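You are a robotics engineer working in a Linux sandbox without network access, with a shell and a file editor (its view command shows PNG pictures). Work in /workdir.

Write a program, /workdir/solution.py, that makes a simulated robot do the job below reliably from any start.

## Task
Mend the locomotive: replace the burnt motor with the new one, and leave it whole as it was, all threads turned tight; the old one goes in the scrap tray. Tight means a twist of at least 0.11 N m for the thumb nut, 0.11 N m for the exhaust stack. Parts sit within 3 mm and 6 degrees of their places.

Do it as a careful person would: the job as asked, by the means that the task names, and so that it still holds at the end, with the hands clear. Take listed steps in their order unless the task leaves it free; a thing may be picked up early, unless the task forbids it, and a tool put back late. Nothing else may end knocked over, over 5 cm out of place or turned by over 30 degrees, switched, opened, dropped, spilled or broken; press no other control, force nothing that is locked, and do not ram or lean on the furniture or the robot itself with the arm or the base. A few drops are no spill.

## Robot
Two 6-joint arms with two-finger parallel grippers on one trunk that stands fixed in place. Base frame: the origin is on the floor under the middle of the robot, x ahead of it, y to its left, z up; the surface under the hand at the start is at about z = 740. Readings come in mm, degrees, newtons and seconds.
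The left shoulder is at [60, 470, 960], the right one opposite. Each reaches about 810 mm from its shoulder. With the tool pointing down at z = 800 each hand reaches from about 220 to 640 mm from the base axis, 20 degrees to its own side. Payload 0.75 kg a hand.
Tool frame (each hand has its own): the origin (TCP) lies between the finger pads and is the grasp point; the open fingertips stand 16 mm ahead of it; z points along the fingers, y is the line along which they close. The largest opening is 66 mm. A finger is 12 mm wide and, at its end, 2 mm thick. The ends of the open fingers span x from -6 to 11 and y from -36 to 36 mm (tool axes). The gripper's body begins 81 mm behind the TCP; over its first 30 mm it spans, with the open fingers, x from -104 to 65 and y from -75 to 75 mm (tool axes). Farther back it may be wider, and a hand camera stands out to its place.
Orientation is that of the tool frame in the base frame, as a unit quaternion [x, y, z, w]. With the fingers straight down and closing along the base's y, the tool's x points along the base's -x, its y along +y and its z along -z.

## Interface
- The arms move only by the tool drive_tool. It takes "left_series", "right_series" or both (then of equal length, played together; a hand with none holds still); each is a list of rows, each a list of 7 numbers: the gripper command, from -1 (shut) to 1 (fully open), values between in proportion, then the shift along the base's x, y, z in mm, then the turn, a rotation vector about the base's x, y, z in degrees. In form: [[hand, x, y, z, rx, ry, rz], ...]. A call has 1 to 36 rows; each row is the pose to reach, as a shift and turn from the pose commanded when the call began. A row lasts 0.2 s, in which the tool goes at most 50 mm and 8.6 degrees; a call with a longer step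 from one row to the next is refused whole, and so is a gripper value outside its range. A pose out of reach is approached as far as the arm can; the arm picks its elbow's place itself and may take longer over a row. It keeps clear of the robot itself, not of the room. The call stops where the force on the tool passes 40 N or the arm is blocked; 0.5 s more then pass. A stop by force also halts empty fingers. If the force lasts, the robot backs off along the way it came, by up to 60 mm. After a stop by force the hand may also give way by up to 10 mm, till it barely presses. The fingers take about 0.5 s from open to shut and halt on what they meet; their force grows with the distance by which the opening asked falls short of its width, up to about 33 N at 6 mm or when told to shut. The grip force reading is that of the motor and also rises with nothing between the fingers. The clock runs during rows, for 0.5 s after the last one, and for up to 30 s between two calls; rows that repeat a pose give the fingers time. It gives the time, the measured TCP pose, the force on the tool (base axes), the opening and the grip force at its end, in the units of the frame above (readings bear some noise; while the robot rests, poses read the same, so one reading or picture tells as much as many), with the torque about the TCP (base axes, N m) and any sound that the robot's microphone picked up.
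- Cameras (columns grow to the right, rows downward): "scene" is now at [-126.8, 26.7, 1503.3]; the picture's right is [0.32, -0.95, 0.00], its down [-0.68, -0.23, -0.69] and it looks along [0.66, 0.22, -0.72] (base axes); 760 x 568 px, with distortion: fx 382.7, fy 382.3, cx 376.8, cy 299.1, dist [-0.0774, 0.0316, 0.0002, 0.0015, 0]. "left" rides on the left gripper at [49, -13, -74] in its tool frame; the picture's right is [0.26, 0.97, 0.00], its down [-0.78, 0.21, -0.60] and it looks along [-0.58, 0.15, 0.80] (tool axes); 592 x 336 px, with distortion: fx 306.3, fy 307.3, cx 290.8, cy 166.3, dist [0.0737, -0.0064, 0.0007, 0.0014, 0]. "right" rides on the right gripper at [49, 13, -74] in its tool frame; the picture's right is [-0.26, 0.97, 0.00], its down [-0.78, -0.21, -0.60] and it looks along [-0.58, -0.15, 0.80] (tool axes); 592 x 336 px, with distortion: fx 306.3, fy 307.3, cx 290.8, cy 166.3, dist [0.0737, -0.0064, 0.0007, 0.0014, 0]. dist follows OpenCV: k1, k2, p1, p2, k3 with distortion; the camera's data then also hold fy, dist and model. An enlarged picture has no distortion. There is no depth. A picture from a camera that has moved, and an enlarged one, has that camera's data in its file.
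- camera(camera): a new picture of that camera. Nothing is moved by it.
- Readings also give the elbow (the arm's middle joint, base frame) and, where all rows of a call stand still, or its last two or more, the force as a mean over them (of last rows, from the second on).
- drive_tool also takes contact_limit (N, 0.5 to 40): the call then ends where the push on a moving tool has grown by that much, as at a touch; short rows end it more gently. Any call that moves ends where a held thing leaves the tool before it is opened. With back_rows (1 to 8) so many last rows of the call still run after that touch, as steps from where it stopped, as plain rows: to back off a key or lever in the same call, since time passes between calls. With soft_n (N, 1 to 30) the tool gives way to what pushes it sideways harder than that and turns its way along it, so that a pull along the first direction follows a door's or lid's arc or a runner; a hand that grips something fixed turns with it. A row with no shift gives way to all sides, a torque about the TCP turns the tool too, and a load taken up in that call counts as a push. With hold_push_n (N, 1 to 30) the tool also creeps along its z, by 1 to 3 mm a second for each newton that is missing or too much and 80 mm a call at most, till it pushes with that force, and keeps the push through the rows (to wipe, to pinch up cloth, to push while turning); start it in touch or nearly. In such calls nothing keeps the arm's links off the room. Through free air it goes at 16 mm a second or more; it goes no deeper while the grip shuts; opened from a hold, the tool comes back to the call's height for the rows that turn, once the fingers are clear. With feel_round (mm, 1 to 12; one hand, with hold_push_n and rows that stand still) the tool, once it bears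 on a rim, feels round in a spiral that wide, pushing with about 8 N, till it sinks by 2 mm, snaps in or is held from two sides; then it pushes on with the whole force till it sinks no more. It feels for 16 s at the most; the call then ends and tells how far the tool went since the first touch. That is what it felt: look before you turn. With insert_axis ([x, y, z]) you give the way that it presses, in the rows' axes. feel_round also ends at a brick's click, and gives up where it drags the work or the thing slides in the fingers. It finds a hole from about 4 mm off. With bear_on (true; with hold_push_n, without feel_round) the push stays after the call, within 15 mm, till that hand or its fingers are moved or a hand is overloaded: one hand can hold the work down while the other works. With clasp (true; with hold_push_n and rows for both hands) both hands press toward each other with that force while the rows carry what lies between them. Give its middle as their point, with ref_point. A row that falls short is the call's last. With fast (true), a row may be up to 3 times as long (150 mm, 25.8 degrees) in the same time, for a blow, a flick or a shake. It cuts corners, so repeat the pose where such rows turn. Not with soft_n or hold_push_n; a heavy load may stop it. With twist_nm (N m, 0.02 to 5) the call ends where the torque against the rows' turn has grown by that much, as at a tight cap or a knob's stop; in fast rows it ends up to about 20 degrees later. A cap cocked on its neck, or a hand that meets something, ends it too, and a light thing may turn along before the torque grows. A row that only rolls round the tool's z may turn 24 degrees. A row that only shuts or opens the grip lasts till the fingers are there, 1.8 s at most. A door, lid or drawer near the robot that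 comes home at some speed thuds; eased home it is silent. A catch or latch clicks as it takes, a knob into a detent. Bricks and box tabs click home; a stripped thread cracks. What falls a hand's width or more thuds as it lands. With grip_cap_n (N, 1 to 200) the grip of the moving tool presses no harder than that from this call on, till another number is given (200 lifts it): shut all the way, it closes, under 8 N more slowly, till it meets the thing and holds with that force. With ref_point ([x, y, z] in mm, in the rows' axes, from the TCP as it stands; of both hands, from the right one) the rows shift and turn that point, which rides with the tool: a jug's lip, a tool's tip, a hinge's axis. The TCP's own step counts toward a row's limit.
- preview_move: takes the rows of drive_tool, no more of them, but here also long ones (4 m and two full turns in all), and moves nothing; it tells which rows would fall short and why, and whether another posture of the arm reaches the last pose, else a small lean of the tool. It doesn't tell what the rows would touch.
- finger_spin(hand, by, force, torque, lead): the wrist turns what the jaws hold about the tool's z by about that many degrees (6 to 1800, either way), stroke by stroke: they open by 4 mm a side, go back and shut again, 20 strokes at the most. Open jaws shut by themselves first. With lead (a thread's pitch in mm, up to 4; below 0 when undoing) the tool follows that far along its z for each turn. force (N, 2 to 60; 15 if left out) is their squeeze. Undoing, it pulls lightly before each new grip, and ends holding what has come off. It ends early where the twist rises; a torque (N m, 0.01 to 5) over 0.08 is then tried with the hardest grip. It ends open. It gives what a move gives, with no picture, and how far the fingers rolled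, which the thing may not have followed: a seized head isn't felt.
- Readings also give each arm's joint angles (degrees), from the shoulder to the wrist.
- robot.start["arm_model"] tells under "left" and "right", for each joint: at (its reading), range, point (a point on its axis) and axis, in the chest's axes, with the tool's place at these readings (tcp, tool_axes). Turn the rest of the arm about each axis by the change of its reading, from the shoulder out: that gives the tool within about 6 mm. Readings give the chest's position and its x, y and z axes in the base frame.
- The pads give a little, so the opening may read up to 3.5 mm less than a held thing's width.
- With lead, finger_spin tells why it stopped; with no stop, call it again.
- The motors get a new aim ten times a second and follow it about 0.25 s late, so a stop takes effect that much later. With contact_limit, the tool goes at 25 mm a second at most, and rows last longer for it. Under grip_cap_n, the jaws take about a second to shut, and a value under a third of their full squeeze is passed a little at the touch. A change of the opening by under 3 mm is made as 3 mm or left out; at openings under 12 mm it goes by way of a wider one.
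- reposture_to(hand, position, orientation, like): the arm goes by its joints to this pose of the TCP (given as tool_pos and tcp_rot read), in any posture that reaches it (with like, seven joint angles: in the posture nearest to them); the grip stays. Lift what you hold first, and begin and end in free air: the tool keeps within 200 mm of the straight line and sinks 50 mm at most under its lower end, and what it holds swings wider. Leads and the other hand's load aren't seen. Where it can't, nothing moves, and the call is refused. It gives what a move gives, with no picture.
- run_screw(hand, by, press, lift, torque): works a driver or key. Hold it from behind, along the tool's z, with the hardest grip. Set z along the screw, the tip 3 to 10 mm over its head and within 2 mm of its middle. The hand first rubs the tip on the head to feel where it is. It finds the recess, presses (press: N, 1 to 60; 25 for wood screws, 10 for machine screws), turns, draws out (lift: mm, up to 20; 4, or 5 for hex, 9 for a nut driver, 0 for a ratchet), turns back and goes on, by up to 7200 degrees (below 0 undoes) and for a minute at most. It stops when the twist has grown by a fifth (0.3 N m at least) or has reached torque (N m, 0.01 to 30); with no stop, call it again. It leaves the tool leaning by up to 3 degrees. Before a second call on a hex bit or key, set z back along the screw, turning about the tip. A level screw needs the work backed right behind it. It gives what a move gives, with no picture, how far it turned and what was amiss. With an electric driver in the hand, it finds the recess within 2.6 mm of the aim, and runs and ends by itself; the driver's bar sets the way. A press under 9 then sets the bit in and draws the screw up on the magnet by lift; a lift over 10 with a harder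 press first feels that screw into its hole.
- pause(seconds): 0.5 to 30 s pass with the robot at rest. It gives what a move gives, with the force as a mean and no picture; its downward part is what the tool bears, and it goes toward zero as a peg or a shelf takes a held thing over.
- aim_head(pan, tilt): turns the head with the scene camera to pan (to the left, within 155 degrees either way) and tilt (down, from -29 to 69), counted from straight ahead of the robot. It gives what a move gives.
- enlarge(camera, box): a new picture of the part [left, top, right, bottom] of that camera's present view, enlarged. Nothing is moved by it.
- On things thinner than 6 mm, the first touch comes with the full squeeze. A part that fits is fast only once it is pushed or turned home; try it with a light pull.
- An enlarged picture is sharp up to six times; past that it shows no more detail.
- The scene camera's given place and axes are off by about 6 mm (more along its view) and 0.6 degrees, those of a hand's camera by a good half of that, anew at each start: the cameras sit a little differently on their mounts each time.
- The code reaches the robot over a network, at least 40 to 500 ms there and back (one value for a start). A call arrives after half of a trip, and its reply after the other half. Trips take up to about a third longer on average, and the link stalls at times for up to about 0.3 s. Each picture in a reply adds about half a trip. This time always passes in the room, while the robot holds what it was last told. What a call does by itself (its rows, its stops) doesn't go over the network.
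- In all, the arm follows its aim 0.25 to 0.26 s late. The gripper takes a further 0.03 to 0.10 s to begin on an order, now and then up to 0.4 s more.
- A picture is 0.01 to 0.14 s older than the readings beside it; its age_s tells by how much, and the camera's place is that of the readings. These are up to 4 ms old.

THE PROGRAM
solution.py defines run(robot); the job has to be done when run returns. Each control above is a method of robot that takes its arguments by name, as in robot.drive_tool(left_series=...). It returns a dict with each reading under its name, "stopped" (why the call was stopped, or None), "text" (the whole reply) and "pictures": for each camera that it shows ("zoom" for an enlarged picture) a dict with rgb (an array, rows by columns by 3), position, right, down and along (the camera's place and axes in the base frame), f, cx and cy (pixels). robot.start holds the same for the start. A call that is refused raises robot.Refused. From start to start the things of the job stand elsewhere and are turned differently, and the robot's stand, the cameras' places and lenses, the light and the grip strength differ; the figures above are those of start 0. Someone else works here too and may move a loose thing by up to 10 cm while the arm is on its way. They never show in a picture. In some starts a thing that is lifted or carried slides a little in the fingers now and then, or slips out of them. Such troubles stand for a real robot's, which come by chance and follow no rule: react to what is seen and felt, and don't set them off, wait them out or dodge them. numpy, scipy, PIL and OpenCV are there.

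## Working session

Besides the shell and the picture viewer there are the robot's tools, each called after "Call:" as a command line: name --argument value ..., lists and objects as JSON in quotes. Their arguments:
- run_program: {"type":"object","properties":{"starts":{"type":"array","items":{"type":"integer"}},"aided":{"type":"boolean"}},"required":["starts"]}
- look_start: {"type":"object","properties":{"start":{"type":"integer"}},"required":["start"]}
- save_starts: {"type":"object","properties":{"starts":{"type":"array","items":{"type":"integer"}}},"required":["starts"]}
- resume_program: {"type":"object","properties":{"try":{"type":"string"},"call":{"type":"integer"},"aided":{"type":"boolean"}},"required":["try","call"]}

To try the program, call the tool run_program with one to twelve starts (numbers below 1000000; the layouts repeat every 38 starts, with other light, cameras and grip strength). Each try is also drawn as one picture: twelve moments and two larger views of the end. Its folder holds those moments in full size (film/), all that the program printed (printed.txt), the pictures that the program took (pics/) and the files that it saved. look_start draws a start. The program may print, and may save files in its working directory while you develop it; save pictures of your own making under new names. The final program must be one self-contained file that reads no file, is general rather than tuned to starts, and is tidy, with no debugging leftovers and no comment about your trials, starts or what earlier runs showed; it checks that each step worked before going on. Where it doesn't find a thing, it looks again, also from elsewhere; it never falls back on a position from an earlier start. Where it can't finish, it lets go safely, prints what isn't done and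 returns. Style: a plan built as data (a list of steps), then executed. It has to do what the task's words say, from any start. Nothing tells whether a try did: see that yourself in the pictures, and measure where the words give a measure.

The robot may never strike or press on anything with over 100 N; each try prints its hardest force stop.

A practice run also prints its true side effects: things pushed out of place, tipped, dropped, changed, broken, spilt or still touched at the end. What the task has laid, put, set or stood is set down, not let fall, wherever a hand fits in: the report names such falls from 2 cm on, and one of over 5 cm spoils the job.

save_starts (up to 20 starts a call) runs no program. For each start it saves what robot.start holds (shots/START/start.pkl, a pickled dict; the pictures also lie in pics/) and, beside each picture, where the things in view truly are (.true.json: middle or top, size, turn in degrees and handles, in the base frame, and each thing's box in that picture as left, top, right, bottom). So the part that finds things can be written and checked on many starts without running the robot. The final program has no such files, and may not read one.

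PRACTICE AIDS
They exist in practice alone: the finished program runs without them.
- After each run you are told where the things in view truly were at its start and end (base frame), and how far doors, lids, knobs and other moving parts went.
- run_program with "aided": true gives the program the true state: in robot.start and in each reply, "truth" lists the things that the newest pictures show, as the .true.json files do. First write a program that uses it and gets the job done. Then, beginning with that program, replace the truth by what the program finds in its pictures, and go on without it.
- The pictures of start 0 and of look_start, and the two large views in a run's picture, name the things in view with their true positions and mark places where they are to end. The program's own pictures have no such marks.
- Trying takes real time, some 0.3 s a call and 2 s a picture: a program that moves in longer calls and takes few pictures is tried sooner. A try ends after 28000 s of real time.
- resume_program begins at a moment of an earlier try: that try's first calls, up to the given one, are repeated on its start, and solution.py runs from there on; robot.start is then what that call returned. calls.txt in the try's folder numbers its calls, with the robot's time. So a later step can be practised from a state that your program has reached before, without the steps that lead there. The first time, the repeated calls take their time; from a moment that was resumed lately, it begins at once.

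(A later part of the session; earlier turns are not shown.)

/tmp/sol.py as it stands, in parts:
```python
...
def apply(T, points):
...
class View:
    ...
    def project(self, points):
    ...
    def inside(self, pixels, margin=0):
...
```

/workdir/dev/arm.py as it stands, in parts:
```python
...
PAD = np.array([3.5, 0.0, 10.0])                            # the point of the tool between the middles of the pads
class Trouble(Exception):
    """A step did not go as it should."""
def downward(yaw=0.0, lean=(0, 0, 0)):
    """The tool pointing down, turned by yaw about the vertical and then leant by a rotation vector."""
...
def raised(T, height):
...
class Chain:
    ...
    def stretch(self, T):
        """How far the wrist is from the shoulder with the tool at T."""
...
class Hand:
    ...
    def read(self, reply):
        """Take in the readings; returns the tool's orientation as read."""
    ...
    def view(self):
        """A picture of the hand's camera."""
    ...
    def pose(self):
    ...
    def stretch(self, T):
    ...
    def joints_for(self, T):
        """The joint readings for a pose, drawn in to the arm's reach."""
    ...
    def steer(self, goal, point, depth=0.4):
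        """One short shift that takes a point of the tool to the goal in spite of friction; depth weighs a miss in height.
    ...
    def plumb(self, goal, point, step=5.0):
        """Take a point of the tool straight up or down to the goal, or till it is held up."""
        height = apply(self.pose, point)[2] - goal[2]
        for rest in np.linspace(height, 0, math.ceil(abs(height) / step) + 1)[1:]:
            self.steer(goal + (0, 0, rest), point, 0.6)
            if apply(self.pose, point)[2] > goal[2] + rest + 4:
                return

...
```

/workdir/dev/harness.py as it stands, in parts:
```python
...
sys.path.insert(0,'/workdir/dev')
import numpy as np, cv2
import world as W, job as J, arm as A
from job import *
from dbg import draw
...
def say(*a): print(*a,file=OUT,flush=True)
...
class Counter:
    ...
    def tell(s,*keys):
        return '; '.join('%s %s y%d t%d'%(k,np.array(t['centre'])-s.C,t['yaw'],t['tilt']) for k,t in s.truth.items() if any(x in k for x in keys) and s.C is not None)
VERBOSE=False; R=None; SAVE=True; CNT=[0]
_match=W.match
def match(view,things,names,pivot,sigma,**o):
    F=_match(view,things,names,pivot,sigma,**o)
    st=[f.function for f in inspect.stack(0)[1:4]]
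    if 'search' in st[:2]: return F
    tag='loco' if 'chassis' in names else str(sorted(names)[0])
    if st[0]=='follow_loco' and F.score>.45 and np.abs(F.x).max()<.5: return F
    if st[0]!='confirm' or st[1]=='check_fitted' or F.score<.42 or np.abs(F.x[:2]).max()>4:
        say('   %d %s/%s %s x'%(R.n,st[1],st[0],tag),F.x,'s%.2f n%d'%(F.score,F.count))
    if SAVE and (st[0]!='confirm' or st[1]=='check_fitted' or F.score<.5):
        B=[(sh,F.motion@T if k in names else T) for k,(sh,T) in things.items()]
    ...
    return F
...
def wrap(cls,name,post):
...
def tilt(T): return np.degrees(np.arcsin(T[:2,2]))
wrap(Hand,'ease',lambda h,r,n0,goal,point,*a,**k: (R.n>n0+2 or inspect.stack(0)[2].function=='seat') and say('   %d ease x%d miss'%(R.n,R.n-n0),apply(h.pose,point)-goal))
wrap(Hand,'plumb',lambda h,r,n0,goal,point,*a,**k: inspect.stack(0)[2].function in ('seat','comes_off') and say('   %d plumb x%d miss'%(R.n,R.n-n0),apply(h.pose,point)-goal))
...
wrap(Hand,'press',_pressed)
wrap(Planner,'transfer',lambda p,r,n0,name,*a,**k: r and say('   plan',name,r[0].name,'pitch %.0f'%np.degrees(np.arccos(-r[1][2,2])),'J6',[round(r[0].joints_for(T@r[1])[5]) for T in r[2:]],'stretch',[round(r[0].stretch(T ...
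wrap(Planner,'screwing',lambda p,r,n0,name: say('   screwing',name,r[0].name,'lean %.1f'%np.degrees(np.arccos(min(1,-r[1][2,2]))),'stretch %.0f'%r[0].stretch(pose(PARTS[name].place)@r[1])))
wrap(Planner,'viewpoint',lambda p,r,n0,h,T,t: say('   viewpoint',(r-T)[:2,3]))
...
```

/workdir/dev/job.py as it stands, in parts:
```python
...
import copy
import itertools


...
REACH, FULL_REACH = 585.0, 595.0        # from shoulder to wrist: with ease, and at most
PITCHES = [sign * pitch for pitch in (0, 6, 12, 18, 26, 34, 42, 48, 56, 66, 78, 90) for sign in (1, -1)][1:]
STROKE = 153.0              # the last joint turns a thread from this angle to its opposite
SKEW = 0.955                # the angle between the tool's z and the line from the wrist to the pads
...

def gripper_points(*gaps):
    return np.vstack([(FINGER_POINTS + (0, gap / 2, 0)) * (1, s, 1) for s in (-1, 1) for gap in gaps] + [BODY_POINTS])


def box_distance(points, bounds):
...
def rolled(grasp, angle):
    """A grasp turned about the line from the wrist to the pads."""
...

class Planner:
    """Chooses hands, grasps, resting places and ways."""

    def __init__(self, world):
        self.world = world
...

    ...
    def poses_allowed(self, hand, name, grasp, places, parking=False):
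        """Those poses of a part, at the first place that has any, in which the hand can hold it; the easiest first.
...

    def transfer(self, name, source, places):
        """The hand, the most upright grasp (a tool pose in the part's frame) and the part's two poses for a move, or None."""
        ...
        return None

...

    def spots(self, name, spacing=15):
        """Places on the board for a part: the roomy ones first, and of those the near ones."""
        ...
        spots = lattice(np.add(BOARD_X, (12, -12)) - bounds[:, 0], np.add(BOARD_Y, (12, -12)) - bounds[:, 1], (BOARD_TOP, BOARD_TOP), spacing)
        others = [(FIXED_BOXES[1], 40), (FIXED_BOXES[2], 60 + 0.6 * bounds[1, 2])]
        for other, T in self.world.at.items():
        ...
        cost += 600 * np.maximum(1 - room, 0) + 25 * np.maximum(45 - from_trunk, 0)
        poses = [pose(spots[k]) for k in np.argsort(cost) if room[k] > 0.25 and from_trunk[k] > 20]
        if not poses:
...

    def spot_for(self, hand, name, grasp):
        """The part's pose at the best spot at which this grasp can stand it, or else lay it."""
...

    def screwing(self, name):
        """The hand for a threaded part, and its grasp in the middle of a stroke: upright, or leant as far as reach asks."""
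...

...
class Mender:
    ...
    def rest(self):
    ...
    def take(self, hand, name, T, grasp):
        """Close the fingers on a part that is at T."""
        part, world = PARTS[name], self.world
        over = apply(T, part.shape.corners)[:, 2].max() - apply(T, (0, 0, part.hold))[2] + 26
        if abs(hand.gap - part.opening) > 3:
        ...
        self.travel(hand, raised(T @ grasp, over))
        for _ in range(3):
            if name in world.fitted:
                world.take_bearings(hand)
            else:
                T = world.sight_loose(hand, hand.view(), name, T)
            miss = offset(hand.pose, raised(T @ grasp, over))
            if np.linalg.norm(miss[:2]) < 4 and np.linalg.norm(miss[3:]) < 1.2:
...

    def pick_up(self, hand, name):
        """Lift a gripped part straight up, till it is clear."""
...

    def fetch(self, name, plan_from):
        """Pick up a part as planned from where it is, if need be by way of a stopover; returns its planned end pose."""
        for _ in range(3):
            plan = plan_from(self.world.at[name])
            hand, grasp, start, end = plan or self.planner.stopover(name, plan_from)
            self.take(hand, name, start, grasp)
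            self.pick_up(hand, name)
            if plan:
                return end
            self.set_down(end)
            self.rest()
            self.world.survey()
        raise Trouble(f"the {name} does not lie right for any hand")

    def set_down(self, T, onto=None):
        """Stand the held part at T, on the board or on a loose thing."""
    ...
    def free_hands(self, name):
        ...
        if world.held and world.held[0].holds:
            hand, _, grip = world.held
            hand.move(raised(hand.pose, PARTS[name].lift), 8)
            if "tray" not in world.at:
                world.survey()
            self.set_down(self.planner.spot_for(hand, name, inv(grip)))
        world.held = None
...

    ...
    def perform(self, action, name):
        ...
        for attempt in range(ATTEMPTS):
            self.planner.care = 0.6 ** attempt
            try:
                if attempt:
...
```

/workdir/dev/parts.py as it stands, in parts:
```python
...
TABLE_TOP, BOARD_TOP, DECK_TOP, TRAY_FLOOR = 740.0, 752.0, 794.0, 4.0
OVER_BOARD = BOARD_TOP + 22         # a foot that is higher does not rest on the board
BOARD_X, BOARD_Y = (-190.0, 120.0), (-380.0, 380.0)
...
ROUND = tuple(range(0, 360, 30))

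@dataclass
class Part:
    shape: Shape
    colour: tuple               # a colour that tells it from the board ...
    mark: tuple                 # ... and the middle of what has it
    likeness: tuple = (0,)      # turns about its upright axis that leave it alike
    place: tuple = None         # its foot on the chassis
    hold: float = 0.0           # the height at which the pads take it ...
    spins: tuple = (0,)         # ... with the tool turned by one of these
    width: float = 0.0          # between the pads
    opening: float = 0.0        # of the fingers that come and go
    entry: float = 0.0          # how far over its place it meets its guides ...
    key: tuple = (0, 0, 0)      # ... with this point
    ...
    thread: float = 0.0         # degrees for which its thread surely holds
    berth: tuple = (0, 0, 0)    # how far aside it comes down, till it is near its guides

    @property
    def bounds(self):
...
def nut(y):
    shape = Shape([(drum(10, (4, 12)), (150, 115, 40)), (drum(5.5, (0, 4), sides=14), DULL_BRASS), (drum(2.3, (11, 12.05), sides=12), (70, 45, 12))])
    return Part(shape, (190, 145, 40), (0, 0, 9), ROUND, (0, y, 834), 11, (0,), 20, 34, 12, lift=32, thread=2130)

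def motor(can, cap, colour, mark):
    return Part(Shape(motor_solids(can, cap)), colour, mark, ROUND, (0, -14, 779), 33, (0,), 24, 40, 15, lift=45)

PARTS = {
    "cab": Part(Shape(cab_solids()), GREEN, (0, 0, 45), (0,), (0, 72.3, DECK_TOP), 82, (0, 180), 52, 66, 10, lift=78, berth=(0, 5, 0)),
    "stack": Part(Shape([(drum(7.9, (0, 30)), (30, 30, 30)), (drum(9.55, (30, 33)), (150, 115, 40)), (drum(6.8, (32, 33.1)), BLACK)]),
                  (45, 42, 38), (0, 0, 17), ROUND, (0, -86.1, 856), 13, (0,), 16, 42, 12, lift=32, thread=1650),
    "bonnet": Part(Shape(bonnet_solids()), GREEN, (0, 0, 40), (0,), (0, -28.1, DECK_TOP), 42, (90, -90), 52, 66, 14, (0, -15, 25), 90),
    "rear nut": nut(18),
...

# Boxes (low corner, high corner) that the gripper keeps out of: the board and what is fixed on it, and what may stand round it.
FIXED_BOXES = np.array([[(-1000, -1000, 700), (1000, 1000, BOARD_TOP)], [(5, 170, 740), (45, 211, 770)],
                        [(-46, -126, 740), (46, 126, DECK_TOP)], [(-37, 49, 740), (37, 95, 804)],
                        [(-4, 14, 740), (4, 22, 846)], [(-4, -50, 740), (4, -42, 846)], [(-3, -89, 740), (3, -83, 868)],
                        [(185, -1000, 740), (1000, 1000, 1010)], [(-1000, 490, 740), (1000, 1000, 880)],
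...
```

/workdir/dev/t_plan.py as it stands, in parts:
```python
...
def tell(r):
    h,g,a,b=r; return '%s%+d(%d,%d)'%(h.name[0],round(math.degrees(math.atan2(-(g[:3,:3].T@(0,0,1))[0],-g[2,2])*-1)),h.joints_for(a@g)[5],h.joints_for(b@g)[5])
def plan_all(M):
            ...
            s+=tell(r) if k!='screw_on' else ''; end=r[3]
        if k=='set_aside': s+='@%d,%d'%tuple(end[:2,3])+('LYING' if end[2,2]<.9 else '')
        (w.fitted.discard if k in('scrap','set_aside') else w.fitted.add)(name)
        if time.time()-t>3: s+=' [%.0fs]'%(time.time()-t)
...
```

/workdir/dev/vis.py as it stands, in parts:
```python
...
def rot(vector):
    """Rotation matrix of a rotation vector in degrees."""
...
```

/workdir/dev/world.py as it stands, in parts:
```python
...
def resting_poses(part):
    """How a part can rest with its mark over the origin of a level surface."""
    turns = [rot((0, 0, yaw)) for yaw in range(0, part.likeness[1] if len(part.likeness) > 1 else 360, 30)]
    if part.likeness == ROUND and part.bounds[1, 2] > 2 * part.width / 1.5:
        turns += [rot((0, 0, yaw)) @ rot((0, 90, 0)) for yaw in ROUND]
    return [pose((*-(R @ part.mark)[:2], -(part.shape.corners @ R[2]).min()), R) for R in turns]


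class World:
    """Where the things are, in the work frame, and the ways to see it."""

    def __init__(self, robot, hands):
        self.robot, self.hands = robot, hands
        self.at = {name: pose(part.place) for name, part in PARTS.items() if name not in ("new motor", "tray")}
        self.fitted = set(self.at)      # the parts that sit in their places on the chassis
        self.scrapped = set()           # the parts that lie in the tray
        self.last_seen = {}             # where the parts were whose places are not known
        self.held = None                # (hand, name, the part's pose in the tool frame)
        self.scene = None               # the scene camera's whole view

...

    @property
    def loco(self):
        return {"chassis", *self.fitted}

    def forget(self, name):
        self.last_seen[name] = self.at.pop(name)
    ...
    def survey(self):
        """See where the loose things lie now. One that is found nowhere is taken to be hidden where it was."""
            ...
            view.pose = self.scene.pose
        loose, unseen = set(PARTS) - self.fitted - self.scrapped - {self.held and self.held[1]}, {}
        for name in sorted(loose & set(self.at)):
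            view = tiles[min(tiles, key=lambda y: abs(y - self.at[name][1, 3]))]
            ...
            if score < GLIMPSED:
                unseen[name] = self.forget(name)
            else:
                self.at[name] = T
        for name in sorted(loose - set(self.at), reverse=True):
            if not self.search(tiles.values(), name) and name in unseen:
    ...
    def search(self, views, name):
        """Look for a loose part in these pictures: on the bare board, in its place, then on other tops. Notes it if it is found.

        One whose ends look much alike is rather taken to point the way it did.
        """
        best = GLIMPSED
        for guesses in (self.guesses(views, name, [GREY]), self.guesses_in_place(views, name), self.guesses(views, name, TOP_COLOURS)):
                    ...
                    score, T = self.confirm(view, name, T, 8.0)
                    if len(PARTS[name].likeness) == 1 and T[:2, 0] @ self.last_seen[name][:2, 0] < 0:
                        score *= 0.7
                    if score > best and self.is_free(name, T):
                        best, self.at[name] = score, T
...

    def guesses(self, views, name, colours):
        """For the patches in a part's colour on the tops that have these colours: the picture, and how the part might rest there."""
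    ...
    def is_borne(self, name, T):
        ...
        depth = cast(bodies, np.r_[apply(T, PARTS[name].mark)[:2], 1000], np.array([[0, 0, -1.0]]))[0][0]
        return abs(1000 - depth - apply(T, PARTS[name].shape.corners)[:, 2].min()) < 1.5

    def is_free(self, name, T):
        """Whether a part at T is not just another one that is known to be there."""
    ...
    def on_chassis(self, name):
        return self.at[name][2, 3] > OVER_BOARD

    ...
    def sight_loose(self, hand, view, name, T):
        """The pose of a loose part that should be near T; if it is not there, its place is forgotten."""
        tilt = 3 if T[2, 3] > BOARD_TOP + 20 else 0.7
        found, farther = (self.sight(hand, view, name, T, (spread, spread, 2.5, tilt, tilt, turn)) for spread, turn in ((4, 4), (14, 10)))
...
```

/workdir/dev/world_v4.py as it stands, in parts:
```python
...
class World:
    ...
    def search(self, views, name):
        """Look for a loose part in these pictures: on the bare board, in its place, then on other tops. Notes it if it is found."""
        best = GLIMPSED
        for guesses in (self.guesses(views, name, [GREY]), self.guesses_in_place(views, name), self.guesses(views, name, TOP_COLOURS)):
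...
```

```bash
cd /workdir/dev; for m in vis parts arm world job; do cp $m.py ${m}_v5.py; done
python - <<'E'
import re
def sub(f,a,b,n=1):
    s=open(f).read(); assert s.count(a)>=1,(f,a); 
    if n==1: assert s.count(a)==1,(f,a,s.count(a))
    open(f,'w').write(s.replace(a,b))
# ---- parts
sub('parts.py','''    berth: tuple = (0, 0, 0)    # how far aside it comes down, till it is near its guides
''','''    berth: tuple = (0, 0, 0)    # how far aside it comes down, till it is near its guides
    tumbles: tuple = ()         # the tilts, about its y, at which it can rest after a fall
''')
sub('parts.py','20, 34, 12, lift=32, thread=2130)','20, 34, 12, lift=32, thread=2130, tumbles=(42, 90, 180))')
sub('parts.py','24, 40, 15, lift=45)','24, 40, 15, lift=45, tumbles=(90, 180))')
sub('parts.py','52, 66, 10, lift=78, berth=(0, 5, 0)),','52, 66, 10, lift=78, berth=(0, 5, 0),\n                tumbles=(89, -89)),')
sub('parts.py','16, 42, 12, lift=32, thread=1650),','16, 42, 12, lift=32, thread=1650, tumbles=(87, 180)),')
sub('parts.py','''# Boxes (low corner, high corner) that the gripper keeps out of: the board and what is fixed on it, and what may stand round it.
FIXED_BOXES = np.array([[(-1000, -1000, 700), (1000, 1000, BOARD_TOP)], [(5, 170, 740), (45, 211, 770)],
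                        [(-46, -126, 740), (46, 126, DECK_TOP)], [(-37, 49, 740), (37, 95, 804)],
''','''# Boxes (low corner, high corner) that the gripper keeps out of: table, board, what is fixed on it and what may stand round it.
BLOCK_BOX, CHASSIS_BOX = np.array([[(5, 170, 740), (45, 211, 770)], [(-46, -126, 740), (46, 126, DECK_TOP)]], float)
FIXED_BOXES = np.array([[(-1000, -1000, 700), (1000, 1000, TABLE_TOP)], np.transpose([BOARD_X, BOARD_Y, (TABLE_TOP, BOARD_TOP)]),
                        BLOCK_BOX, CHASSIS_BOX, [(-37, 49, 740), (37, 95, 804)],
''')
# ---- arm
sub('arm.py','''        for rest in np.linspace(height, 0, math.ceil(abs(height) / step) + 1)[1:]:
            self.steer(goal + (0, 0, rest), point, 0.6)
            if apply(self.pose, point)[2] > goal[2] + rest + 4:''','''        for done, rest in enumerate(np.linspace(height, 0, math.ceil(abs(height) / step) + 1)[1:]):
            self.steer(goal + (0, 0, rest), point, 0.6)
            if done and apply(self.pose, point)[2] > goal[2] + rest + 4:''')
# ---- world
sub('world.py','''    """How a part can rest with its mark over the origin of a level surface."""
    turns = [rot((0, 0, yaw)) for yaw in range(0, part.likeness[1] if len(part.likeness) > 1 else 360, 30)]
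    if part.likeness == ROUND and part.bounds[1, 2] > 2 * part.width / 1.5:
        turns += [rot((0, 0, yaw)) @ rot((0, 90, 0)) for yaw in ROUND]
    return [pose((*-(R @ part.mark)[:2], -(part.shape.corners @ R[2]).min()), R) for R in turns]
''','''    """How a part can rest with its mark over the origin of a level surface."""
    period = 360 / len(part.likeness)
    turns = [rot((0, 0, yaw)) @ rot((0, tilt, 0)) for tilt in (0, *part.tumbles) for yaw in ROUND if tilt % 180 or yaw < period]
    return [pose((*-(R @ part.mark)[:2], -(part.shape.corners @ R[2]).min()), R) for R in turns]


def tilt_of(T):
    return math.degrees(math.acos(np.clip(T[2, 2], -1, 1)))


def upright(T):
    return tilt_of(T) < 20


def underside(name, T):
    """The height of a part's lowest point."""
    return apply(T, PARTS[name].shape.corners)[:, 2].min()
''')
sub('world.py','''        self.held = None                # (hand, name''','''        self.refuted = []               # (name, pose) of what a hand's camera did not bear out
        self.held = None                # (hand, name''')
sub('world.py','''        """Look for a loose part in these pictures: on the bare board, in its place, then on other tops. Notes it if it is found.

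        One whose ends look much alike is rather taken to point the way it did.
        """
''','''        """Look for a loose part in these pictures: on the bare board, in its place, then on other tops. Notes it if it is found."""
''')
sub('world.py','''                    if len(PARTS[name].likeness) == 1 and T[:2, 0] @ self.last_seen[name][:2, 0] < 0:
                        score *= 0.7
                    if score > best and self.is_free(name, T):''','''                    score *= self.likelihood(name, T) * view.inside(view.project(apply(T, PARTS[name].shape.corners))).mean()
                    if score > best and self.is_free(name, T):''')
sub('world.py','''    def guesses(self, views, name, colours):''','''    def likelihood(self, name, T):
        """A weight for a pose: a part rather stands than lies, points the way it did, and is not where it was looked for in vain."""
        turned_round = len(PARTS[name].likeness) == 1 and T[:2, 1] @ self.last_seen[name][:2, 1] < 0
        refuted = any(other == name and np.linalg.norm(T[:3, 3] - at[:3, 3]) < 8 and T[:3, 2] @ at[:3, 2] > 0.9 for other, at in self.refuted)
        return (1 if upright(T) else 0.9) * (0.7 if turned_round else 1) * (0.7 if refuted else 1)

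    def guesses(self, views, name, colours):''')
sub('world.py','''apply(T, PARTS[name].shape.corners)[:, 2].min()) < 1.5''','''underside(name, T)) < 1.5''')
sub('world.py','''return self.at[name][2, 3] > OVER_BOARD''','''return underside(name, self.at[name]) > OVER_BOARD''')
sub('world.py','''if it is not there, its place is forgotten."""
        tilt = 3 if T[2, 3] > BOARD_TOP + 20 else 0.7''','''if it is not there, it is sought in the rest of the picture."""
        tilt = 3 if underside(name, T) > OVER_BOARD else 0.7''')
sub('world.py','''            self.forget(name)
            raise Trouble(f"the {name} is not where it was")''','''            self.refuted.append((name, self.forget(name)))
            self.search([view], name)
            raise Trouble(f"the {name} is not where it was")''')
sub('parts.py',"OVER_BOARD = BOARD_TOP + 22         # a foot that is higher does not rest on the board","OVER_BOARD = BOARD_TOP + 22         # a part that is higher does not rest on the board")
E
grep -n "OVER_BOARD\|\[2, 2\]" job.py world.py
```

```text
job.py:74:                     if (parking or (T @ grasp @ hand.mount)[2, 2] < -0.32) and self.allows(hand, T @ grasp, name, room)]
job.py:82:        tilts = [math.degrees(math.acos(min(1, T[2, 2]))) for T in (source, places[0])]
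job.py:88:                    ends = starts and self.poses_allowed(hand, name, grasp, places, places[0][2, 3] < OVER_BOARD)
job.py:102:        stands = [T for T in resting_poses(PARTS[name]) if T[2, 2] > 0.9][::3 if PARTS[name].likeness != ROUND else 1]
job.py:105:        for T in (spot @ T for spot in spots[:8] for T in resting_poses(PARTS[name]) if T[2, 2] < 0.9):
job.py:134:        lying = [spot @ T for spot in self.spots(name, 40) for T in resting_poses(PARTS[name]) if T[2, 2] < 0.9]
world.py:50:    return math.degrees(math.acos(np.clip(T[2, 2], -1, 1)))
world.py:164:        turns = (0,) if part.likeness == ROUND and abs(T[2, 2]) > 0.9 else (-2 * spread, 0, 2 * spread)
world.py:199:                radius = 0.4 * np.ptp(part.bounds, axis=0).min() * view.f * -view.pose[2, 2] / (view.pose[2, 3] - BOARD_TOP)
world.py:226:        return underside(name, self.at[name]) > OVER_BOARD
world.py:298:        tilt = 3 if underside(name, T) > OVER_BOARD else 0.7
```

```bash
cd /workdir/dev; python - <<'E'
def sub(f,a,b):
    s=open(f).read(); assert s.count(a)==1,(f,a,s.count(a))
    open(f,'w').write(s.replace(a,b))
def between(f,a,b,new):
    s=open(f).read(); i=s.index(a); j=s.index(b,i); open(f,'w').write(s[:i]+new+s[j:])
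f='job.py'
sub(f,'import itertools\n','import functools\nimport itertools\n')
sub(f,'''for pitch in (0, 6, 12, 18, 26, 34, 42, 48, 56, 66, 78, 90) for sign in (1, -1)][1:]
''','''for pitch in (0, 6, 12, 18, 26, 34, 42, 48, 56, 66, 78, 90, 102, 114, 132, 138) for sign in (1, -1)][1:]
MOST_LEAN = 60.0            # of the tool from the vertical
GRASP_SHIFTS = ((0, 0), (0, 3), (8, 0))         # for a fallen part: toward its foot, and back along the tool
''')
sub(f,'def gripper_points(*gaps):','@functools.lru_cache\ndef gripper_points(*gaps):')
sub(f,'''class Planner:
''','''@dataclass
class Move:
    name: str
    hand: Hand
    grasp: np.ndarray           # the tool's pose in the part's frame
    start: np.ndarray           # the part's poses
    end: np.ndarray
    prepares: bool = False      # whether it only makes another move possible


class Planner:
''')
between(f,'    def transfer(self','    def spots(self','''    def grasps(self, name, source, tilt):
        """The hands and grasps that can take a part at the source and bring it to this tilt, with its pose; the most upright first."""
        part = PARTS[name]
        leans = {pitch: max(abs(abs(pitch) - angle) for angle in (tilt_of(source), tilt)) for pitch in PITCHES}
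        pitches = [pitch for pitch in sorted(leans, key=leans.get) if leans[pitch] < MOST_LEAN]
        hands = sorted(self.world.hands, key=lambda hand: np.linalg.norm(hand.shoulder - source[:3, 3]))
        for pitch, hand, spin, (down, back) in itertools.product(pitches, hands, part.spins, GRASP_SHIFTS[:1 if upright(source) else None]):
            grasp = pose((0, 0, part.hold - down), downward(spin) @ rot((0, pitch, 0))) @ pose(-PAD - (0, 0, back))
            for start in self.poses_allowed(hand, name, grasp, [source])[:1]:
                yield hand, grasp, start

    def deliver(self, name, grasps, places, prepares=False):
        """The move with the first of these grasps that serves at one of the places, or None."""
        for hand, grasp, start in grasps:
            for end in self.poses_allowed(hand, name, grasp, places, underside(name, places[0]) < OVER_BOARD):
                return Move(name, hand, grasp, start, end, prepares)
        return None

    def transfer(self, name, source, places, prepares=False):
        return self.deliver(name, self.grasps(name, source, tilt_of(places[0])), places, prepares)

    def onto_stud(self, name, source):
        """The move of a threaded part to its place, gripped for the first stroke, or None."""
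        hand, grasp = self.screwing(name)
        grasp = rolled(grasp, -STROKE)
        starts = self.poses_allowed(hand, name, grasp, [source])
        return Move(name, hand, grasp, starts[0], pose(PARTS[name].place)) if starts else None

    def stopover(self, name, plan_from):
        """A move to a spot on the board from which a plan can be made; else one that lays the part ready for such a move; or None."""
        source, spots, rests = self.world.at[name], self.spots(name, 40), resting_poses(PARTS[name])
        righting, laying = (list(self.grasps(name, source, tilt)) for tilt in (0, 90))
        if not righting and not laying:
            return None
        stands = [T for T in rests if upright(T)][::3]
        good = list(itertools.islice((spot @ T for spot in spots for T in stands if plan_from(spot @ T)), 8))
        move = good and self.deliver(name, righting, good, True)
        for T in (spot @ T for spot in spots[:8] for T in rests if abs(tilt_of(T) - 90) < 5):
            if move or not good:
                break
            move = self.deliver(name, laying, [T], True)
            move = self.transfer(name, T, good) and move if move else None
        return move or None

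    def clearing(self, name):
        """The move of a loose neighbour that gives a part more room, or None."""
        middle = apply(self.world.at[name], PARTS[name].mark)

        def distance(other, T):
            return box_distance(apply(inv(T), middle), PARTS[other].bounds)

        neighbours = {other: distance(other, T) for other, T in self.world.at.items() if other in self.world.loose - {name, "tray"}}
        for other in sorted(neighbours, key=neighbours.get):
            spots = [T for T in self.spots(other) if distance(other, T) > 120] if neighbours[other] < 100 else []
            move = spots and self.transfer(other, self.world.at[other], spots, True)
            if move:
                return move
        return None

    def first_of(self, *plans):
        """The first of these plans that can be made; the gripper's room is cut down as far as need be."""
        for cares in ((1.0, 0.6), (0.2,)):
            for plan, care in itertools.product(plans, cares):
                self.care = care
                result = plan()
                if result:
                    return result
        raise Trouble("no hand has the room or the reach")

    def next_move(self, name, plan_from):
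        """The planned move of a part from where it is, or else one that prepares it."""
        return self.first_of(lambda: plan_from(self.world.at[name]), lambda: self.stopover(name, plan_from), lambda: self.clearing(name))

''')
sub(f,'''            move = self.deliver(name, laying, [T], True)
            move = self.transfer(name, T, good) and move if move else None
''','''            move = self.transfer(name, T, good) and self.deliver(name, laying, [T], True)
''')
sub(f,'[(FIXED_BOXES[1], 40), (FIXED_BOXES[2], 60','[(BLOCK_BOX, 40), (CHASSIS_BOX, 60')
sub(f,'if room[k] > 0.25 and','if room[k] > 0.15 and')
between(f,'        lying = [spot @ T for spot in self.spots(name, 40)','    def screwing','''        lying = [spot @ T for spot in self.spots(name, 40) for T in resting_poses(PARTS[name]) if not upright(T)]
        return self.first_of(*(functools.partial(self.poses_allowed, hand, name, grasp, places, True) for places in (self.spots(name), lying)))[0]

''')
sub(f,'- apply(T, (0, 0, part.hold))[2] + 26','- apply(T @ grasp, PAD)[2] + 26')
between(f,'    def fetch(self','        raise Trouble(f"the {name} does not lie right','''    def fetch(self, name, plan_from):
        """Pick up a part as planned from where it is, if need be after moves that prepare this; returns its planned end pose."""
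        for _ in range(5):
            move = self.planner.next_move(name, plan_from)
            self.take(move.hand, move.name, move.start, move.grasp)
            self.pick_up(move.hand, move.name)
            if not move.prepares:
                return move.end
            self.set_down(move.end)
            self.rest()
            self.world.survey()
''')
sub(f,'''            hand, _, grip = world.held
            hand.move(raised(hand.pose, PARTS[name].lift), 8)
            if "tray" not in world.at:
                world.survey()
            self.set_down(self.planner.spot_for(hand, name, inv(grip)))''','''            hand, held, grip = world.held
            hand.move(raised(hand.pose, PARTS[held].lift), 8)
            if "tray" not in world.at:
                world.survey()
            self.set_down(self.planner.spot_for(hand, held, inv(grip)))''')
sub(f,'''            self.planner.care = 0.6 ** attempt
''','')
f='world.py'
sub(f,'''    def forget(self, name):''','''    @property
    def loose(self):
        return set(PARTS) - self.fitted - self.scrapped - {self.held and self.held[1]}

    def forget(self, name):''')
sub(f,'''        loose, unseen = set(PARTS) - self.fitted - self.scrapped - {self.held and self.held[1]}, {}
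        for name in sorted(loose & set(self.at)):''','''        unseen = {}
        for name in sorted(self.loose & set(self.at)):''')
sub(f,'sorted(loose - set(self.at), reverse=True)','sorted(self.loose - set(self.at), reverse=True)')
sub('build.py','import itertools\n','import functools\nimport itertools\n')
# harness
f='harness.py'
s=open(f).read()
s=s.replace("st=[f.function for f in inspect.stack(0)[1:4]]","st=[sys._getframe(k).f_code.co_name for k in (1,2,3)]").replace("inspect.stack(0)[2].function","sys._getframe(2).f_code.co_name")
a=s.index("wrap(Planner,'transfer'"); b=s.index("wrap(Planner,'screwing'")
s=s[:a]+"wrap(Planner,'next_move',lambda p,r,n0,name,*a,**k: say('   plan',r.name,'PREPARES' if r.prepares else '','care',p.care,r.hand.name,'pitch %.0f'%np.degrees(np.arccos(-r.grasp[2,2])),'J6',[round(r.hand.joints_for(T@r.grasp)[5]) for T in (r.start,r.end)],'stretch',[round(r.hand.stretch(T@r.grasp)) for T in (r.start,r.end)],'from',r.start[:3,3],'t%d'%tilt_of(r.start),'to',r.end[:3,3],'t%d'%tilt_of(r.end),'lean',tilt(r.start@r.grasp),tilt(r.end@r.grasp)))\nwrap(World,'search',lambda w,r,n0,views,name: say('   %d search'%R.n,name,r and (w.at[name]@(*PARTS[name].shape.corners.mean(0),1))[:3],r and 't%d'%tilt_of(w.at[name]),'| true',R.tell(name.split()[-1] if 'motor' not in name else name)))\n"+s[b:]
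s=s.replace("wrap(Planner,'screwing',lambda p,r,n0,name: say(","wrap(Planner,'screwing',lambda p,r,n0,name: sys._getframe(2).f_code.co_name!='onto_stud' and say(")
s=s.replace("if SAVE and (st[0]!='confirm' or st[1]=='check_fitted' or F.score<.5):","if SAVE and F.score<SAVE and (st[0]!='confirm' or st[1]=='check_fitted' or F.score<.5):").replace("SAVE=True","SAVE=0.42")
s=s.replace("import numpy as np, cv2\n","import numpy as np, cv2\ncv2.setNumThreads(1)\n")
open(f,'w').write(s)
f='t_plan.py'
sub(f,'''            for _ in range(3):
                r=f(w.at[name])
                if r: break
                r=p.stopover(name,f); w.at[name]=r[3]; s+='VIA '+tell(r)+'@%d,%d '%tuple(r[3][:2,3]); r=None
            s+=tell(r) if k!='screw_on' else ''; end=r[3]
''','''            for _ in range(5):
                r=p.next_move(name,f)
                if p.care<1: s+='CARE%.1f '%p.care
                if not r.prepares: break
                w.at[r.name]=r.end; s+='VIA '+r.name[:2]+tell(r)+'@%d,%d t%d '%(*r.end[:2,3],tilt_of(r.end)); r=None
            s+=tell(r) if k!='screw_on' else ''; end=r.end
''')
sub(f,'h,g,a,b=r;','h,g,a,b=r.hand,r.grasp,r.start,r.end;')
sub(f,"(w.fitted.discard if k in('scrap','set_aside') else w.fitted.add)(name)","(w.fitted.discard if k in('scrap','set_aside') else w.fitted.add)(name); k=='scrap' and w.scrapped.add(name)")
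E
export OMP_NUM_THREADS=1; (python t_plan.py 0 1 2 3 4 5 > /tmp/a.txt &  python t_plan.py 6 8 9 11 16 19 > /tmp/b.txt; wait); cat /tmp/a.txt /tmp/b.txt
```

```text
0 [435. 105.] 9s ca l+0(37,27)@-136,236 | st l~3.0@-138,-89 | bo l+0(136,142)@-136,44 | re l~1.0@-138,-164 | fr l~1.0@-94,-134 | ba l+0(134,99)@78,281 | bu CARE0.6 r+34(126,-60) [4s] | ne l+0(-13,-14) | ba l+0(99,134) | bo l+0(142,136) | ca l+0(27,37)
1 [435.  55.] 6s ca l+0(42,34)@-136,251 | st r~1.0@-138,-89 | bo l+12(133,134)@-136,44 | re l~1.0@83,178 | fr l~4.0@-49,357 | ba l+0(138,109)@78,251 | bu r+26(127,-45) | ne l+0(-10,-11) | ba l+0(109,138) | bo l+12(134,133) | ca l+0(34,42)
2 [435. -95.] 8s ca r+18(-119,-121)@-136,-242 | st r~1.0@-138,-89 | bo r+0(-46,-29)@-136,44 | re r~1.0@-5,-178 | fr r~1.0@-94,-119 | ba r+0(-45,-54)@93,-44 | bu r+0(-16,11) | ne l+42(70,117) [3s] | ba r+0(-54,-45) | bo r+0(-29,-46) | ca r+18(-121,-119)
3 [485. -45.] 7s ca l+26(-119,-98)@-122,281 | st r~1.0@-138,-89 | bo r+12(126,95)@-150,-265 | re r~9.0@-123,14 | fr r~1.0@-123,74 | ba r+12(127,135)@-163,-14 | bu r+6(131,-68) | ne l+42(76,110) | ba r+12(135,127) | bo r+12(95,126) | ca l+26(-98,-119)
4 [435. -45.] 26s ca l+18(-119,-108)@-122,281 | st r~1.0@-138,-89 | bo r+0(-43,-58)@-136,-280 | re r~1.0@-123,14 | fr r~1.0@-123,74 | ba r+0(-42,-34)@-106,-44 | bu r+0(-12,17) | ne VIA nel+78(129,151)@-128,201 t90 r+56(-47,53) [22s] | ba r+0(-34,-42) | bo r+0(-58,-43) | ca l+18(-108,-119)
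5 [385. -45.] 4s ca l+0(-126,-130)@-49,191 | st r~1.0@-94,-209 | bo r+0(-39,-35)@-92,-103 | re r~1.0@-79,-283 | fr r~1.0@-79,-343 | ba r+0(-38,-56)@-35,-237 | bu r+0(-8,19) | ne l+18(71,140) | ba r+0(-56,-38) | bo r+0(-35,-39) | ca l+0(-130,-126)
6 [435.   5.] 7s ca l+0(45,45)@-136,221 | st r~1.0@-138,-89 | bo r+12(133,103)@-136,-280 | re l~1.0@-123,14 | fr r~1.0@-108,-149 | ba r+12(135,151)@-120,88 | bu r+6(138,-60) | ne l+12(0,136) | ba r+12(151,135) | bo r+12(103,133) | ca l+0(45,45)
8 [385. -95.] 15s ca r+6(-122,-137)@-93,-212 | st r~1.0@-94,-358 | bo r+0(-42,-27)@-92,59 | re r~1.0@38,-178 | fr r~1.0@-49,-343 [4s] | ba r+0(-41,-37)@-106,-88 | bu r+0(-11,12) | ne l+34(-14,129) [5s] | ba r+0(-37,-41) | bo r+0(-27,-42) | ca r+6(-137,-122)
9 [385.   5.] 5s ca l+0(50,27)@-93,340 | st r~1.0@-94,-209 | bo r+0(-35,-31)@-92,-103 | re l~1.0@83,268 | fr r~1.0@-79,-283 | ba r+0(-35,-50)@-35,-237 | bu r+0(-5,25) | ne l+6(7,143) | ba r+0(-50,-35) | bo r+0(-31,-35) | ca l+0(27,50)
11 [385.  55.] 5s ca l+0(46,39)@-93,221 | st r~1.0@-94,-209 | bo l+0(143,155)@-92,-103 | re l~1.0@-64,357 | fr l~1.0@-94,29 | ba l+0(142,118)@78,192 | bu r+12(142,-47) | ne l+0(-34,-7) | ba l+0(118,142) | bo l+0(155,143) | ca l+0(39,46)
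16 [385.  55.] 6s ca l+0(46,34)@-93,251 | st r~1.0@-94,-209 | bo l+0(143,155)@-92,-103 | re l~1.0@24,357 | fr l~1.0@-94,29 | ba l+0(142,123)@78,148 | bu r+12(142,-47) | ne l+0(-5,-7) | ba l+0(123,142) | bo l+0(155,143) | ca l+0(34,46)
19 [385.  55.] 6s ca l+0(46,29)@-93,281 | st r~1.0@-94,-209 | bo l+0(143,155)@-92,-103 | re l~1.0@-94,89 | fr l~1.0@-94,29 | ba l+0(142,118)@78,192 | bu r+12(142,-47) | ne l+0(18,-7) | ba l+0(118,142) | bo l+0(155,143) | ca l+0(29,46)
```

```bash
mkdir -p /tmp/v5 && cd /tmp/v5 && for m in vis parts arm world job; do cp /workdir/dev/${m}_v5.py $m.py; done; cp /workdir/dev/{off,dbg,mont}.py .; python - <<'E'
s=open('/workdir/dev/t_plan.py').read()
a=s.index("            for _ in range(5):"); b=s.index("        if k=='set_aside': s+=")
s=s[:a]+'''            for _ in range(3):
                r=f(w.at[name])
                if r: break
                r=p.stopover(name,f); w.at[name]=r[3]; s+='VIA '+tell(r)+'@%d,%d '%tuple(r[3][:2,3]); r=None
            s+=tell(r) if k!='screw_on' else ''; end=r[3]
'''+s[b:]
s=s.replace('h,g,a,b=r.hand,r.grasp,r.start,r.end;','h,g,a,b=r;')
open('t_plan.py','w').write(s)
E
export OMP_NUM_THREADS=1; (python t_plan.py 0 17 > /tmp/a.txt & python t_plan.py 4 > /tmp/b.txt; wait); cat /tmp/a.txt /tmp/b.txt; cd /workdir; grep -h "plan new\|plan burnt" runs/04[4-9]_start[04]/out.txt runs/050_start17/out.txt| cut -c1-180
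```

```text
0 [435. 105.] 12s ca l+0(37,27)@-136,236 | st l~3.0@-138,-89 | bo l+0(136,142)@-136,44 | re l~1.0@-138,-164 | fr l~1.0@-94,-134 | ba l+0(134,99)@78,281 | bu VIA l+26(106,145)@-128,-237 r+0(-6,33) [9s] | ne l+0(-13,-14) | ba l+0(99,134) | bo l+0(142,136) | ca l+0(27,37)
17 [435. 105.] 13s ca l+0(37,18)@-122,281 | st l~3.0@-138,-89 | bo l+0(136,142)@-136,44 | re l~1.0@-138,-164 | fr l~1.0@-94,-134 | ba l+0(134,115)@78,148 | bu VIA l+26(106,145)@-128,-237 r+0(-6,33) [10s] | ne l+0(16,-14) | ba l+0(115,134) | bo l+0(142,136) | ca l+0(18,37)
4 [435. -45.] 54s ca l+18(-119,-108)@-122,281 | st r~1.0@-138,-89 | bo r+0(-43,-58)@-136,-280 | re r~1.0@-123,14 | fr r~1.0@-123,74 | ba r+0(-42,-37)@-91,-59 | bu r+0(-12,17) | ne VIA l+90(124,-58)@95,194 VIA l-48(69,57)@95,237 l+26(-70,130) [50s] | ba r+0(-37,-42) | bo r+0(-58,-43) | ca l+18(-108,-119)
   plan burnt motor right pitch 0 J6 [-9, 30] stretch [423, 513] to [  50.3 -290.2  756. ] lean [0. 0.] [-0.1 -0. ]
   plan burnt motor right pitch 0 J6 [-13, 30] stretch [445, 513] to [  50.3 -290.2  756. ] lean [0. 0.] [-0.1 -0. ]
   plan burnt motor right pitch 0 J6 [-13, 30] stretch [391, 513] to [  50.3 -290.2  756. ] lean [0. 0.] [-0.1 -0. ]
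   plan burnt motor right pitch 0 J6 [13, 30] stretch [415, 513] to [  50.3 -290.2  756. ] lean [0. 0.] [-0.1 -0. ]
   plan burnt motor right pitch 0 J6 [25, 30] stretch [402, 513] to [  50.3 -290.2  756. ] lean [0. 0.] [-0.1 -0. ]
   plan burnt motor right pitch 0 J6 [13, 30] stretch [361, 513] to [  50.3 -290.2  756. ] lean [0. 0.] [-0.1 -0. ]
   plan burnt motor right pitch 0 J6 [9, 30] stretch [387, 513] to [  50.3 -290.2  756. ] lean [0. 0.] [-0.1 -0. ]
   plan burnt motor right pitch 0 J6 [22, 30] stretch [369, 513] to [  50.3 -290.2  756. ] lean [0. 0.] [-0.1 -0. ]
   plan burnt motor left pitch 26 J6 [109, 148] stretch [469, 563] to [-128.5 -237.3  752. ] lean [ -0. -26.] [ -0. -26.]
   plan burnt motor right pitch 0 J6 [-10, 30] stretch [419, 513] to [  50.3 -290.2  756. ] lean [-0. -0.] [-0.1 -0. ]
   plan new motor left pitch 26 J6 [148, 108] stretch [562, 470] to [  0. -14. 779.] lean [ -0. -26.] [ -0. -26.]
   plan new motor left pitch 26 J6 [145, 108] stretch [579, 470] to [  0. -14. 779.] lean [ -0. -26.] [ -0. -26.]
   plan new motor left pitch 34 J6 [144, 93] stretch [575, 455] to [  0. -14. 779.] lean [ -0. -34.] [ -0. -34.]
   plan new motor left pitch 42 J6 [129, 77] stretch [572, 442] to [  0. -14. 779.] lean [ -0. -42.] [ -0. -42.]
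   plan new motor left pitch 34 J6 [106, 93] stretch [564, 455] to [  0. -14. 779.] lean [-16.2 -29. ] [ -0. -34.]
   plan new motor left pitch 0 J6 [-72, -12] stretch [490, 538] to [  0. -14. 779.] lean [0. 0.] [0. 0.]
   plan new motor left pitch 0 J6 [-77, -12] stretch [481, 538] to [  0. -14. 779.] lean [0. 0.] [0. 0.]
   plan new motor left pitch 0 J6 [-82, -12] stretch [475, 538] to [  0. -14. 779.] lean [0. 0.] [0. 0.]
   plan new motor right pitch 56 J6 [29, -149] stretch [490, 382] to [-128.5 -237.3  752. ] lean [-34.   0.] [-24.5  45.9]
   plan new motor right pitch 56 J6 [-27, -149] stretch [513, 382] to [-128.5 -237.3  752. ] lean [ -0. -34.] [-24.5  45.9]
   plan new motor left pitch 66 J6 [-99, 150] stretch [420, 577] to [-128.5 -280.3  764.1] lean [21.2 10.7] [ -0. -24.]
   plan new motor left pitch 26 J6 [148, 108] stretch [562, 470] to [  0. -14. 779.] lean [ -0. -26.] [ -0. -26.]
   plan new motor left pitch 26 J6 [145, 108] stretch [579, 470] to [  0. -14. 779.] lean [ -0. -26.] [ -0. -26.]
   plan new motor right pitch 34 J6 [9, 123] stretch [500, 578] to [  0. -14. 779.] lean [-29.  -16.2] [ 0. 34.]
   plan new motor right pitch 34 J6 [7, 123] stretch [526, 578] to [  0. -14. 779.] lean [-29.  -16.2] [ 0. 34.]
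   plan new motor left pitch 26 J6 [116, 108] stretch [577, 470] to [  0. -14. 779.] lean [-12.7 -22.3] [ -0. -26.]
   plan new motor right pitch 34 J6 [6, 123] stretch [472, 578] to [  0. -14. 779.] lean [-29.  -16.2] [ 0. 34.]
   plan new motor right pitch 34 J6 [-15, 123] stretch [498, 578] to [  0. -14. 779.] lean [-16.2 -29. ] [ 0. 34.]
   plan new motor right pitch 34 J6 [-7, 123] stretch [484, 578] to [  0. -14. 779.] lean [-16.2 -29. ] [ 0. 34.]
   plan new motor right pitch 56 J6 [29, 16] stretch [490, 299] to [-128.5 -237.3  752. ] lean [-34.   0.] [ 0. 56.]
   plan new motor right pitch 56 J6 [-27, 16] stretch [513, 299] to [-128.5 -237.3  752. ] lean [ -0. -34.] [ 0. 56.]
   plan new motor left pitch 66 J6 [-96, 150] stretch [423, 576] to [-128.5 -280.3  764.1] lean [20.5 11.9] [ -0. -24.]
   plan new motor left pitch 26 J6 [148, 108] stretch [561, 470] to [  0. -14. 779.] lean [ -0. -26.] [ -0. -26.]
   plan new motor left pitch 26 J6 [145, 108] stretch [579, 470] to [  0. -14. 779.] lean [ -0. -26.] [ -0. -26.]
   plan new motor right pitch 34 J6 [9, 123] stretch [500, 578] to [  0. -14. 779.] lean [-29.  -16.2] [ 0. 34.]
   plan new motor right pitch 34 J6 [7, 123] stretch [526, 578] to [  0. -14. 779.] lean [-29.  -16.2] [ 0. 34.]
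   plan new motor left pitch 26 J6 [116, 108] stretch [577, 470] to [  0. -14. 779.] lean [-12.7 -22.3] [ -0. -26.]
   plan new motor right pitch 34 J6 [6, 123] stretch [472, 578] to [  0. -14. 779.] lean [-29.  -16.2] [ 0. 34.]
   plan new motor right pitch 34 J6 [-15, 123] stretch [498, 578] to [  0. -14. 779.] lean [-16.2 -29. ] [ 0. 34.]
   plan new motor right pitch 34 J6 [-7, 123] stretch [484, 578] to [  0. -14. 779.] lean [-16.2 -29. ] [ 0. 34.]
   plan new motor right pitch 48 J6 [28, 27] stretch [508, 306] to [-128.5 -237.3  752. ] lean [-42.   0.] [ 0. 48.]
   plan new motor right pitch 56 J6 [-27, 16] stretch [513, 299] to [-128.5 -237.3  752. ] lean [ -0. -34.] [ 0. 56.]
   plan new motor left pitch 66 J6 [-96, 150] stretch [423, 576] to [-128.5 -280.3  764.1] lean [20.5 11.9] [ -0. -24.]
   plan new motor left pitch 26 J6 [148, 108] stretch [561, 470] to [  0. -14. 779.] lean [ -0. -26.] [ -0. -26.]
   plan new motor left pitch 26 J6 [145, 108] stretch [579, 470] to [  0. -14. 779.] lean [ -0. -26.] [ -0. -26.]
   plan new motor right pitch 34 J6 [9, 123] stretch [500, 578] to [  0. -14. 779.] lean [-29.  -16.2] [ 0. 34.]
   plan new motor right pitch 34 J6 [7, 123] stretch [526, 578] to [  0. -14. 779.] lean [-29.  -16.2] [ 0. 34.]
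   plan new motor left pitch 26 J6 [116, 108] stretch [577, 470] to [  0. -14. 779.] lean [-12.7 -22.3] [ -0. -26.]
   plan new motor right pitch 34 J6 [6, 123] stretch [472, 578] to [  0. -14. 779.] lean [-29.  -16.2] [ 0. 34.]
   plan new motor right pitch 34 J6 [-14, 123] stretch [498, 578] to [  0. -14. 779.] lean [-16.2 -29. ] [ 0. 34.]
   plan new motor right pitch 34 J6 [-7, 123] stretch [484, 578] to [  0. -14. 779.] lean [-16.2 -29. ] [ 0. 34.]
   plan new motor right pitch 48 J6 [28, 27] stretch [508, 306] to [-128.5 -237.3  752. ] lean [-42.   0.] [ 0. 48.]
   plan new motor right pitch 56 J6 [-8, 16] stretch [528, 299] to [-128.5 -237.3  752. ] lean [-16.2 -29. ] [ 0. 56.]
   plan new motor right pitch 56 J6 [-27, 16] stretch [513, 299] to [-128.5 -237.3  752. ] lean [ -0. -34.] [ 0. 56.]
   plan new motor left pitch 66 J6 [-96, 150] stretch [423, 576] to [-128.5 -280.3  764.1] lean [20.6 11.8] [ -0. -24.]
```

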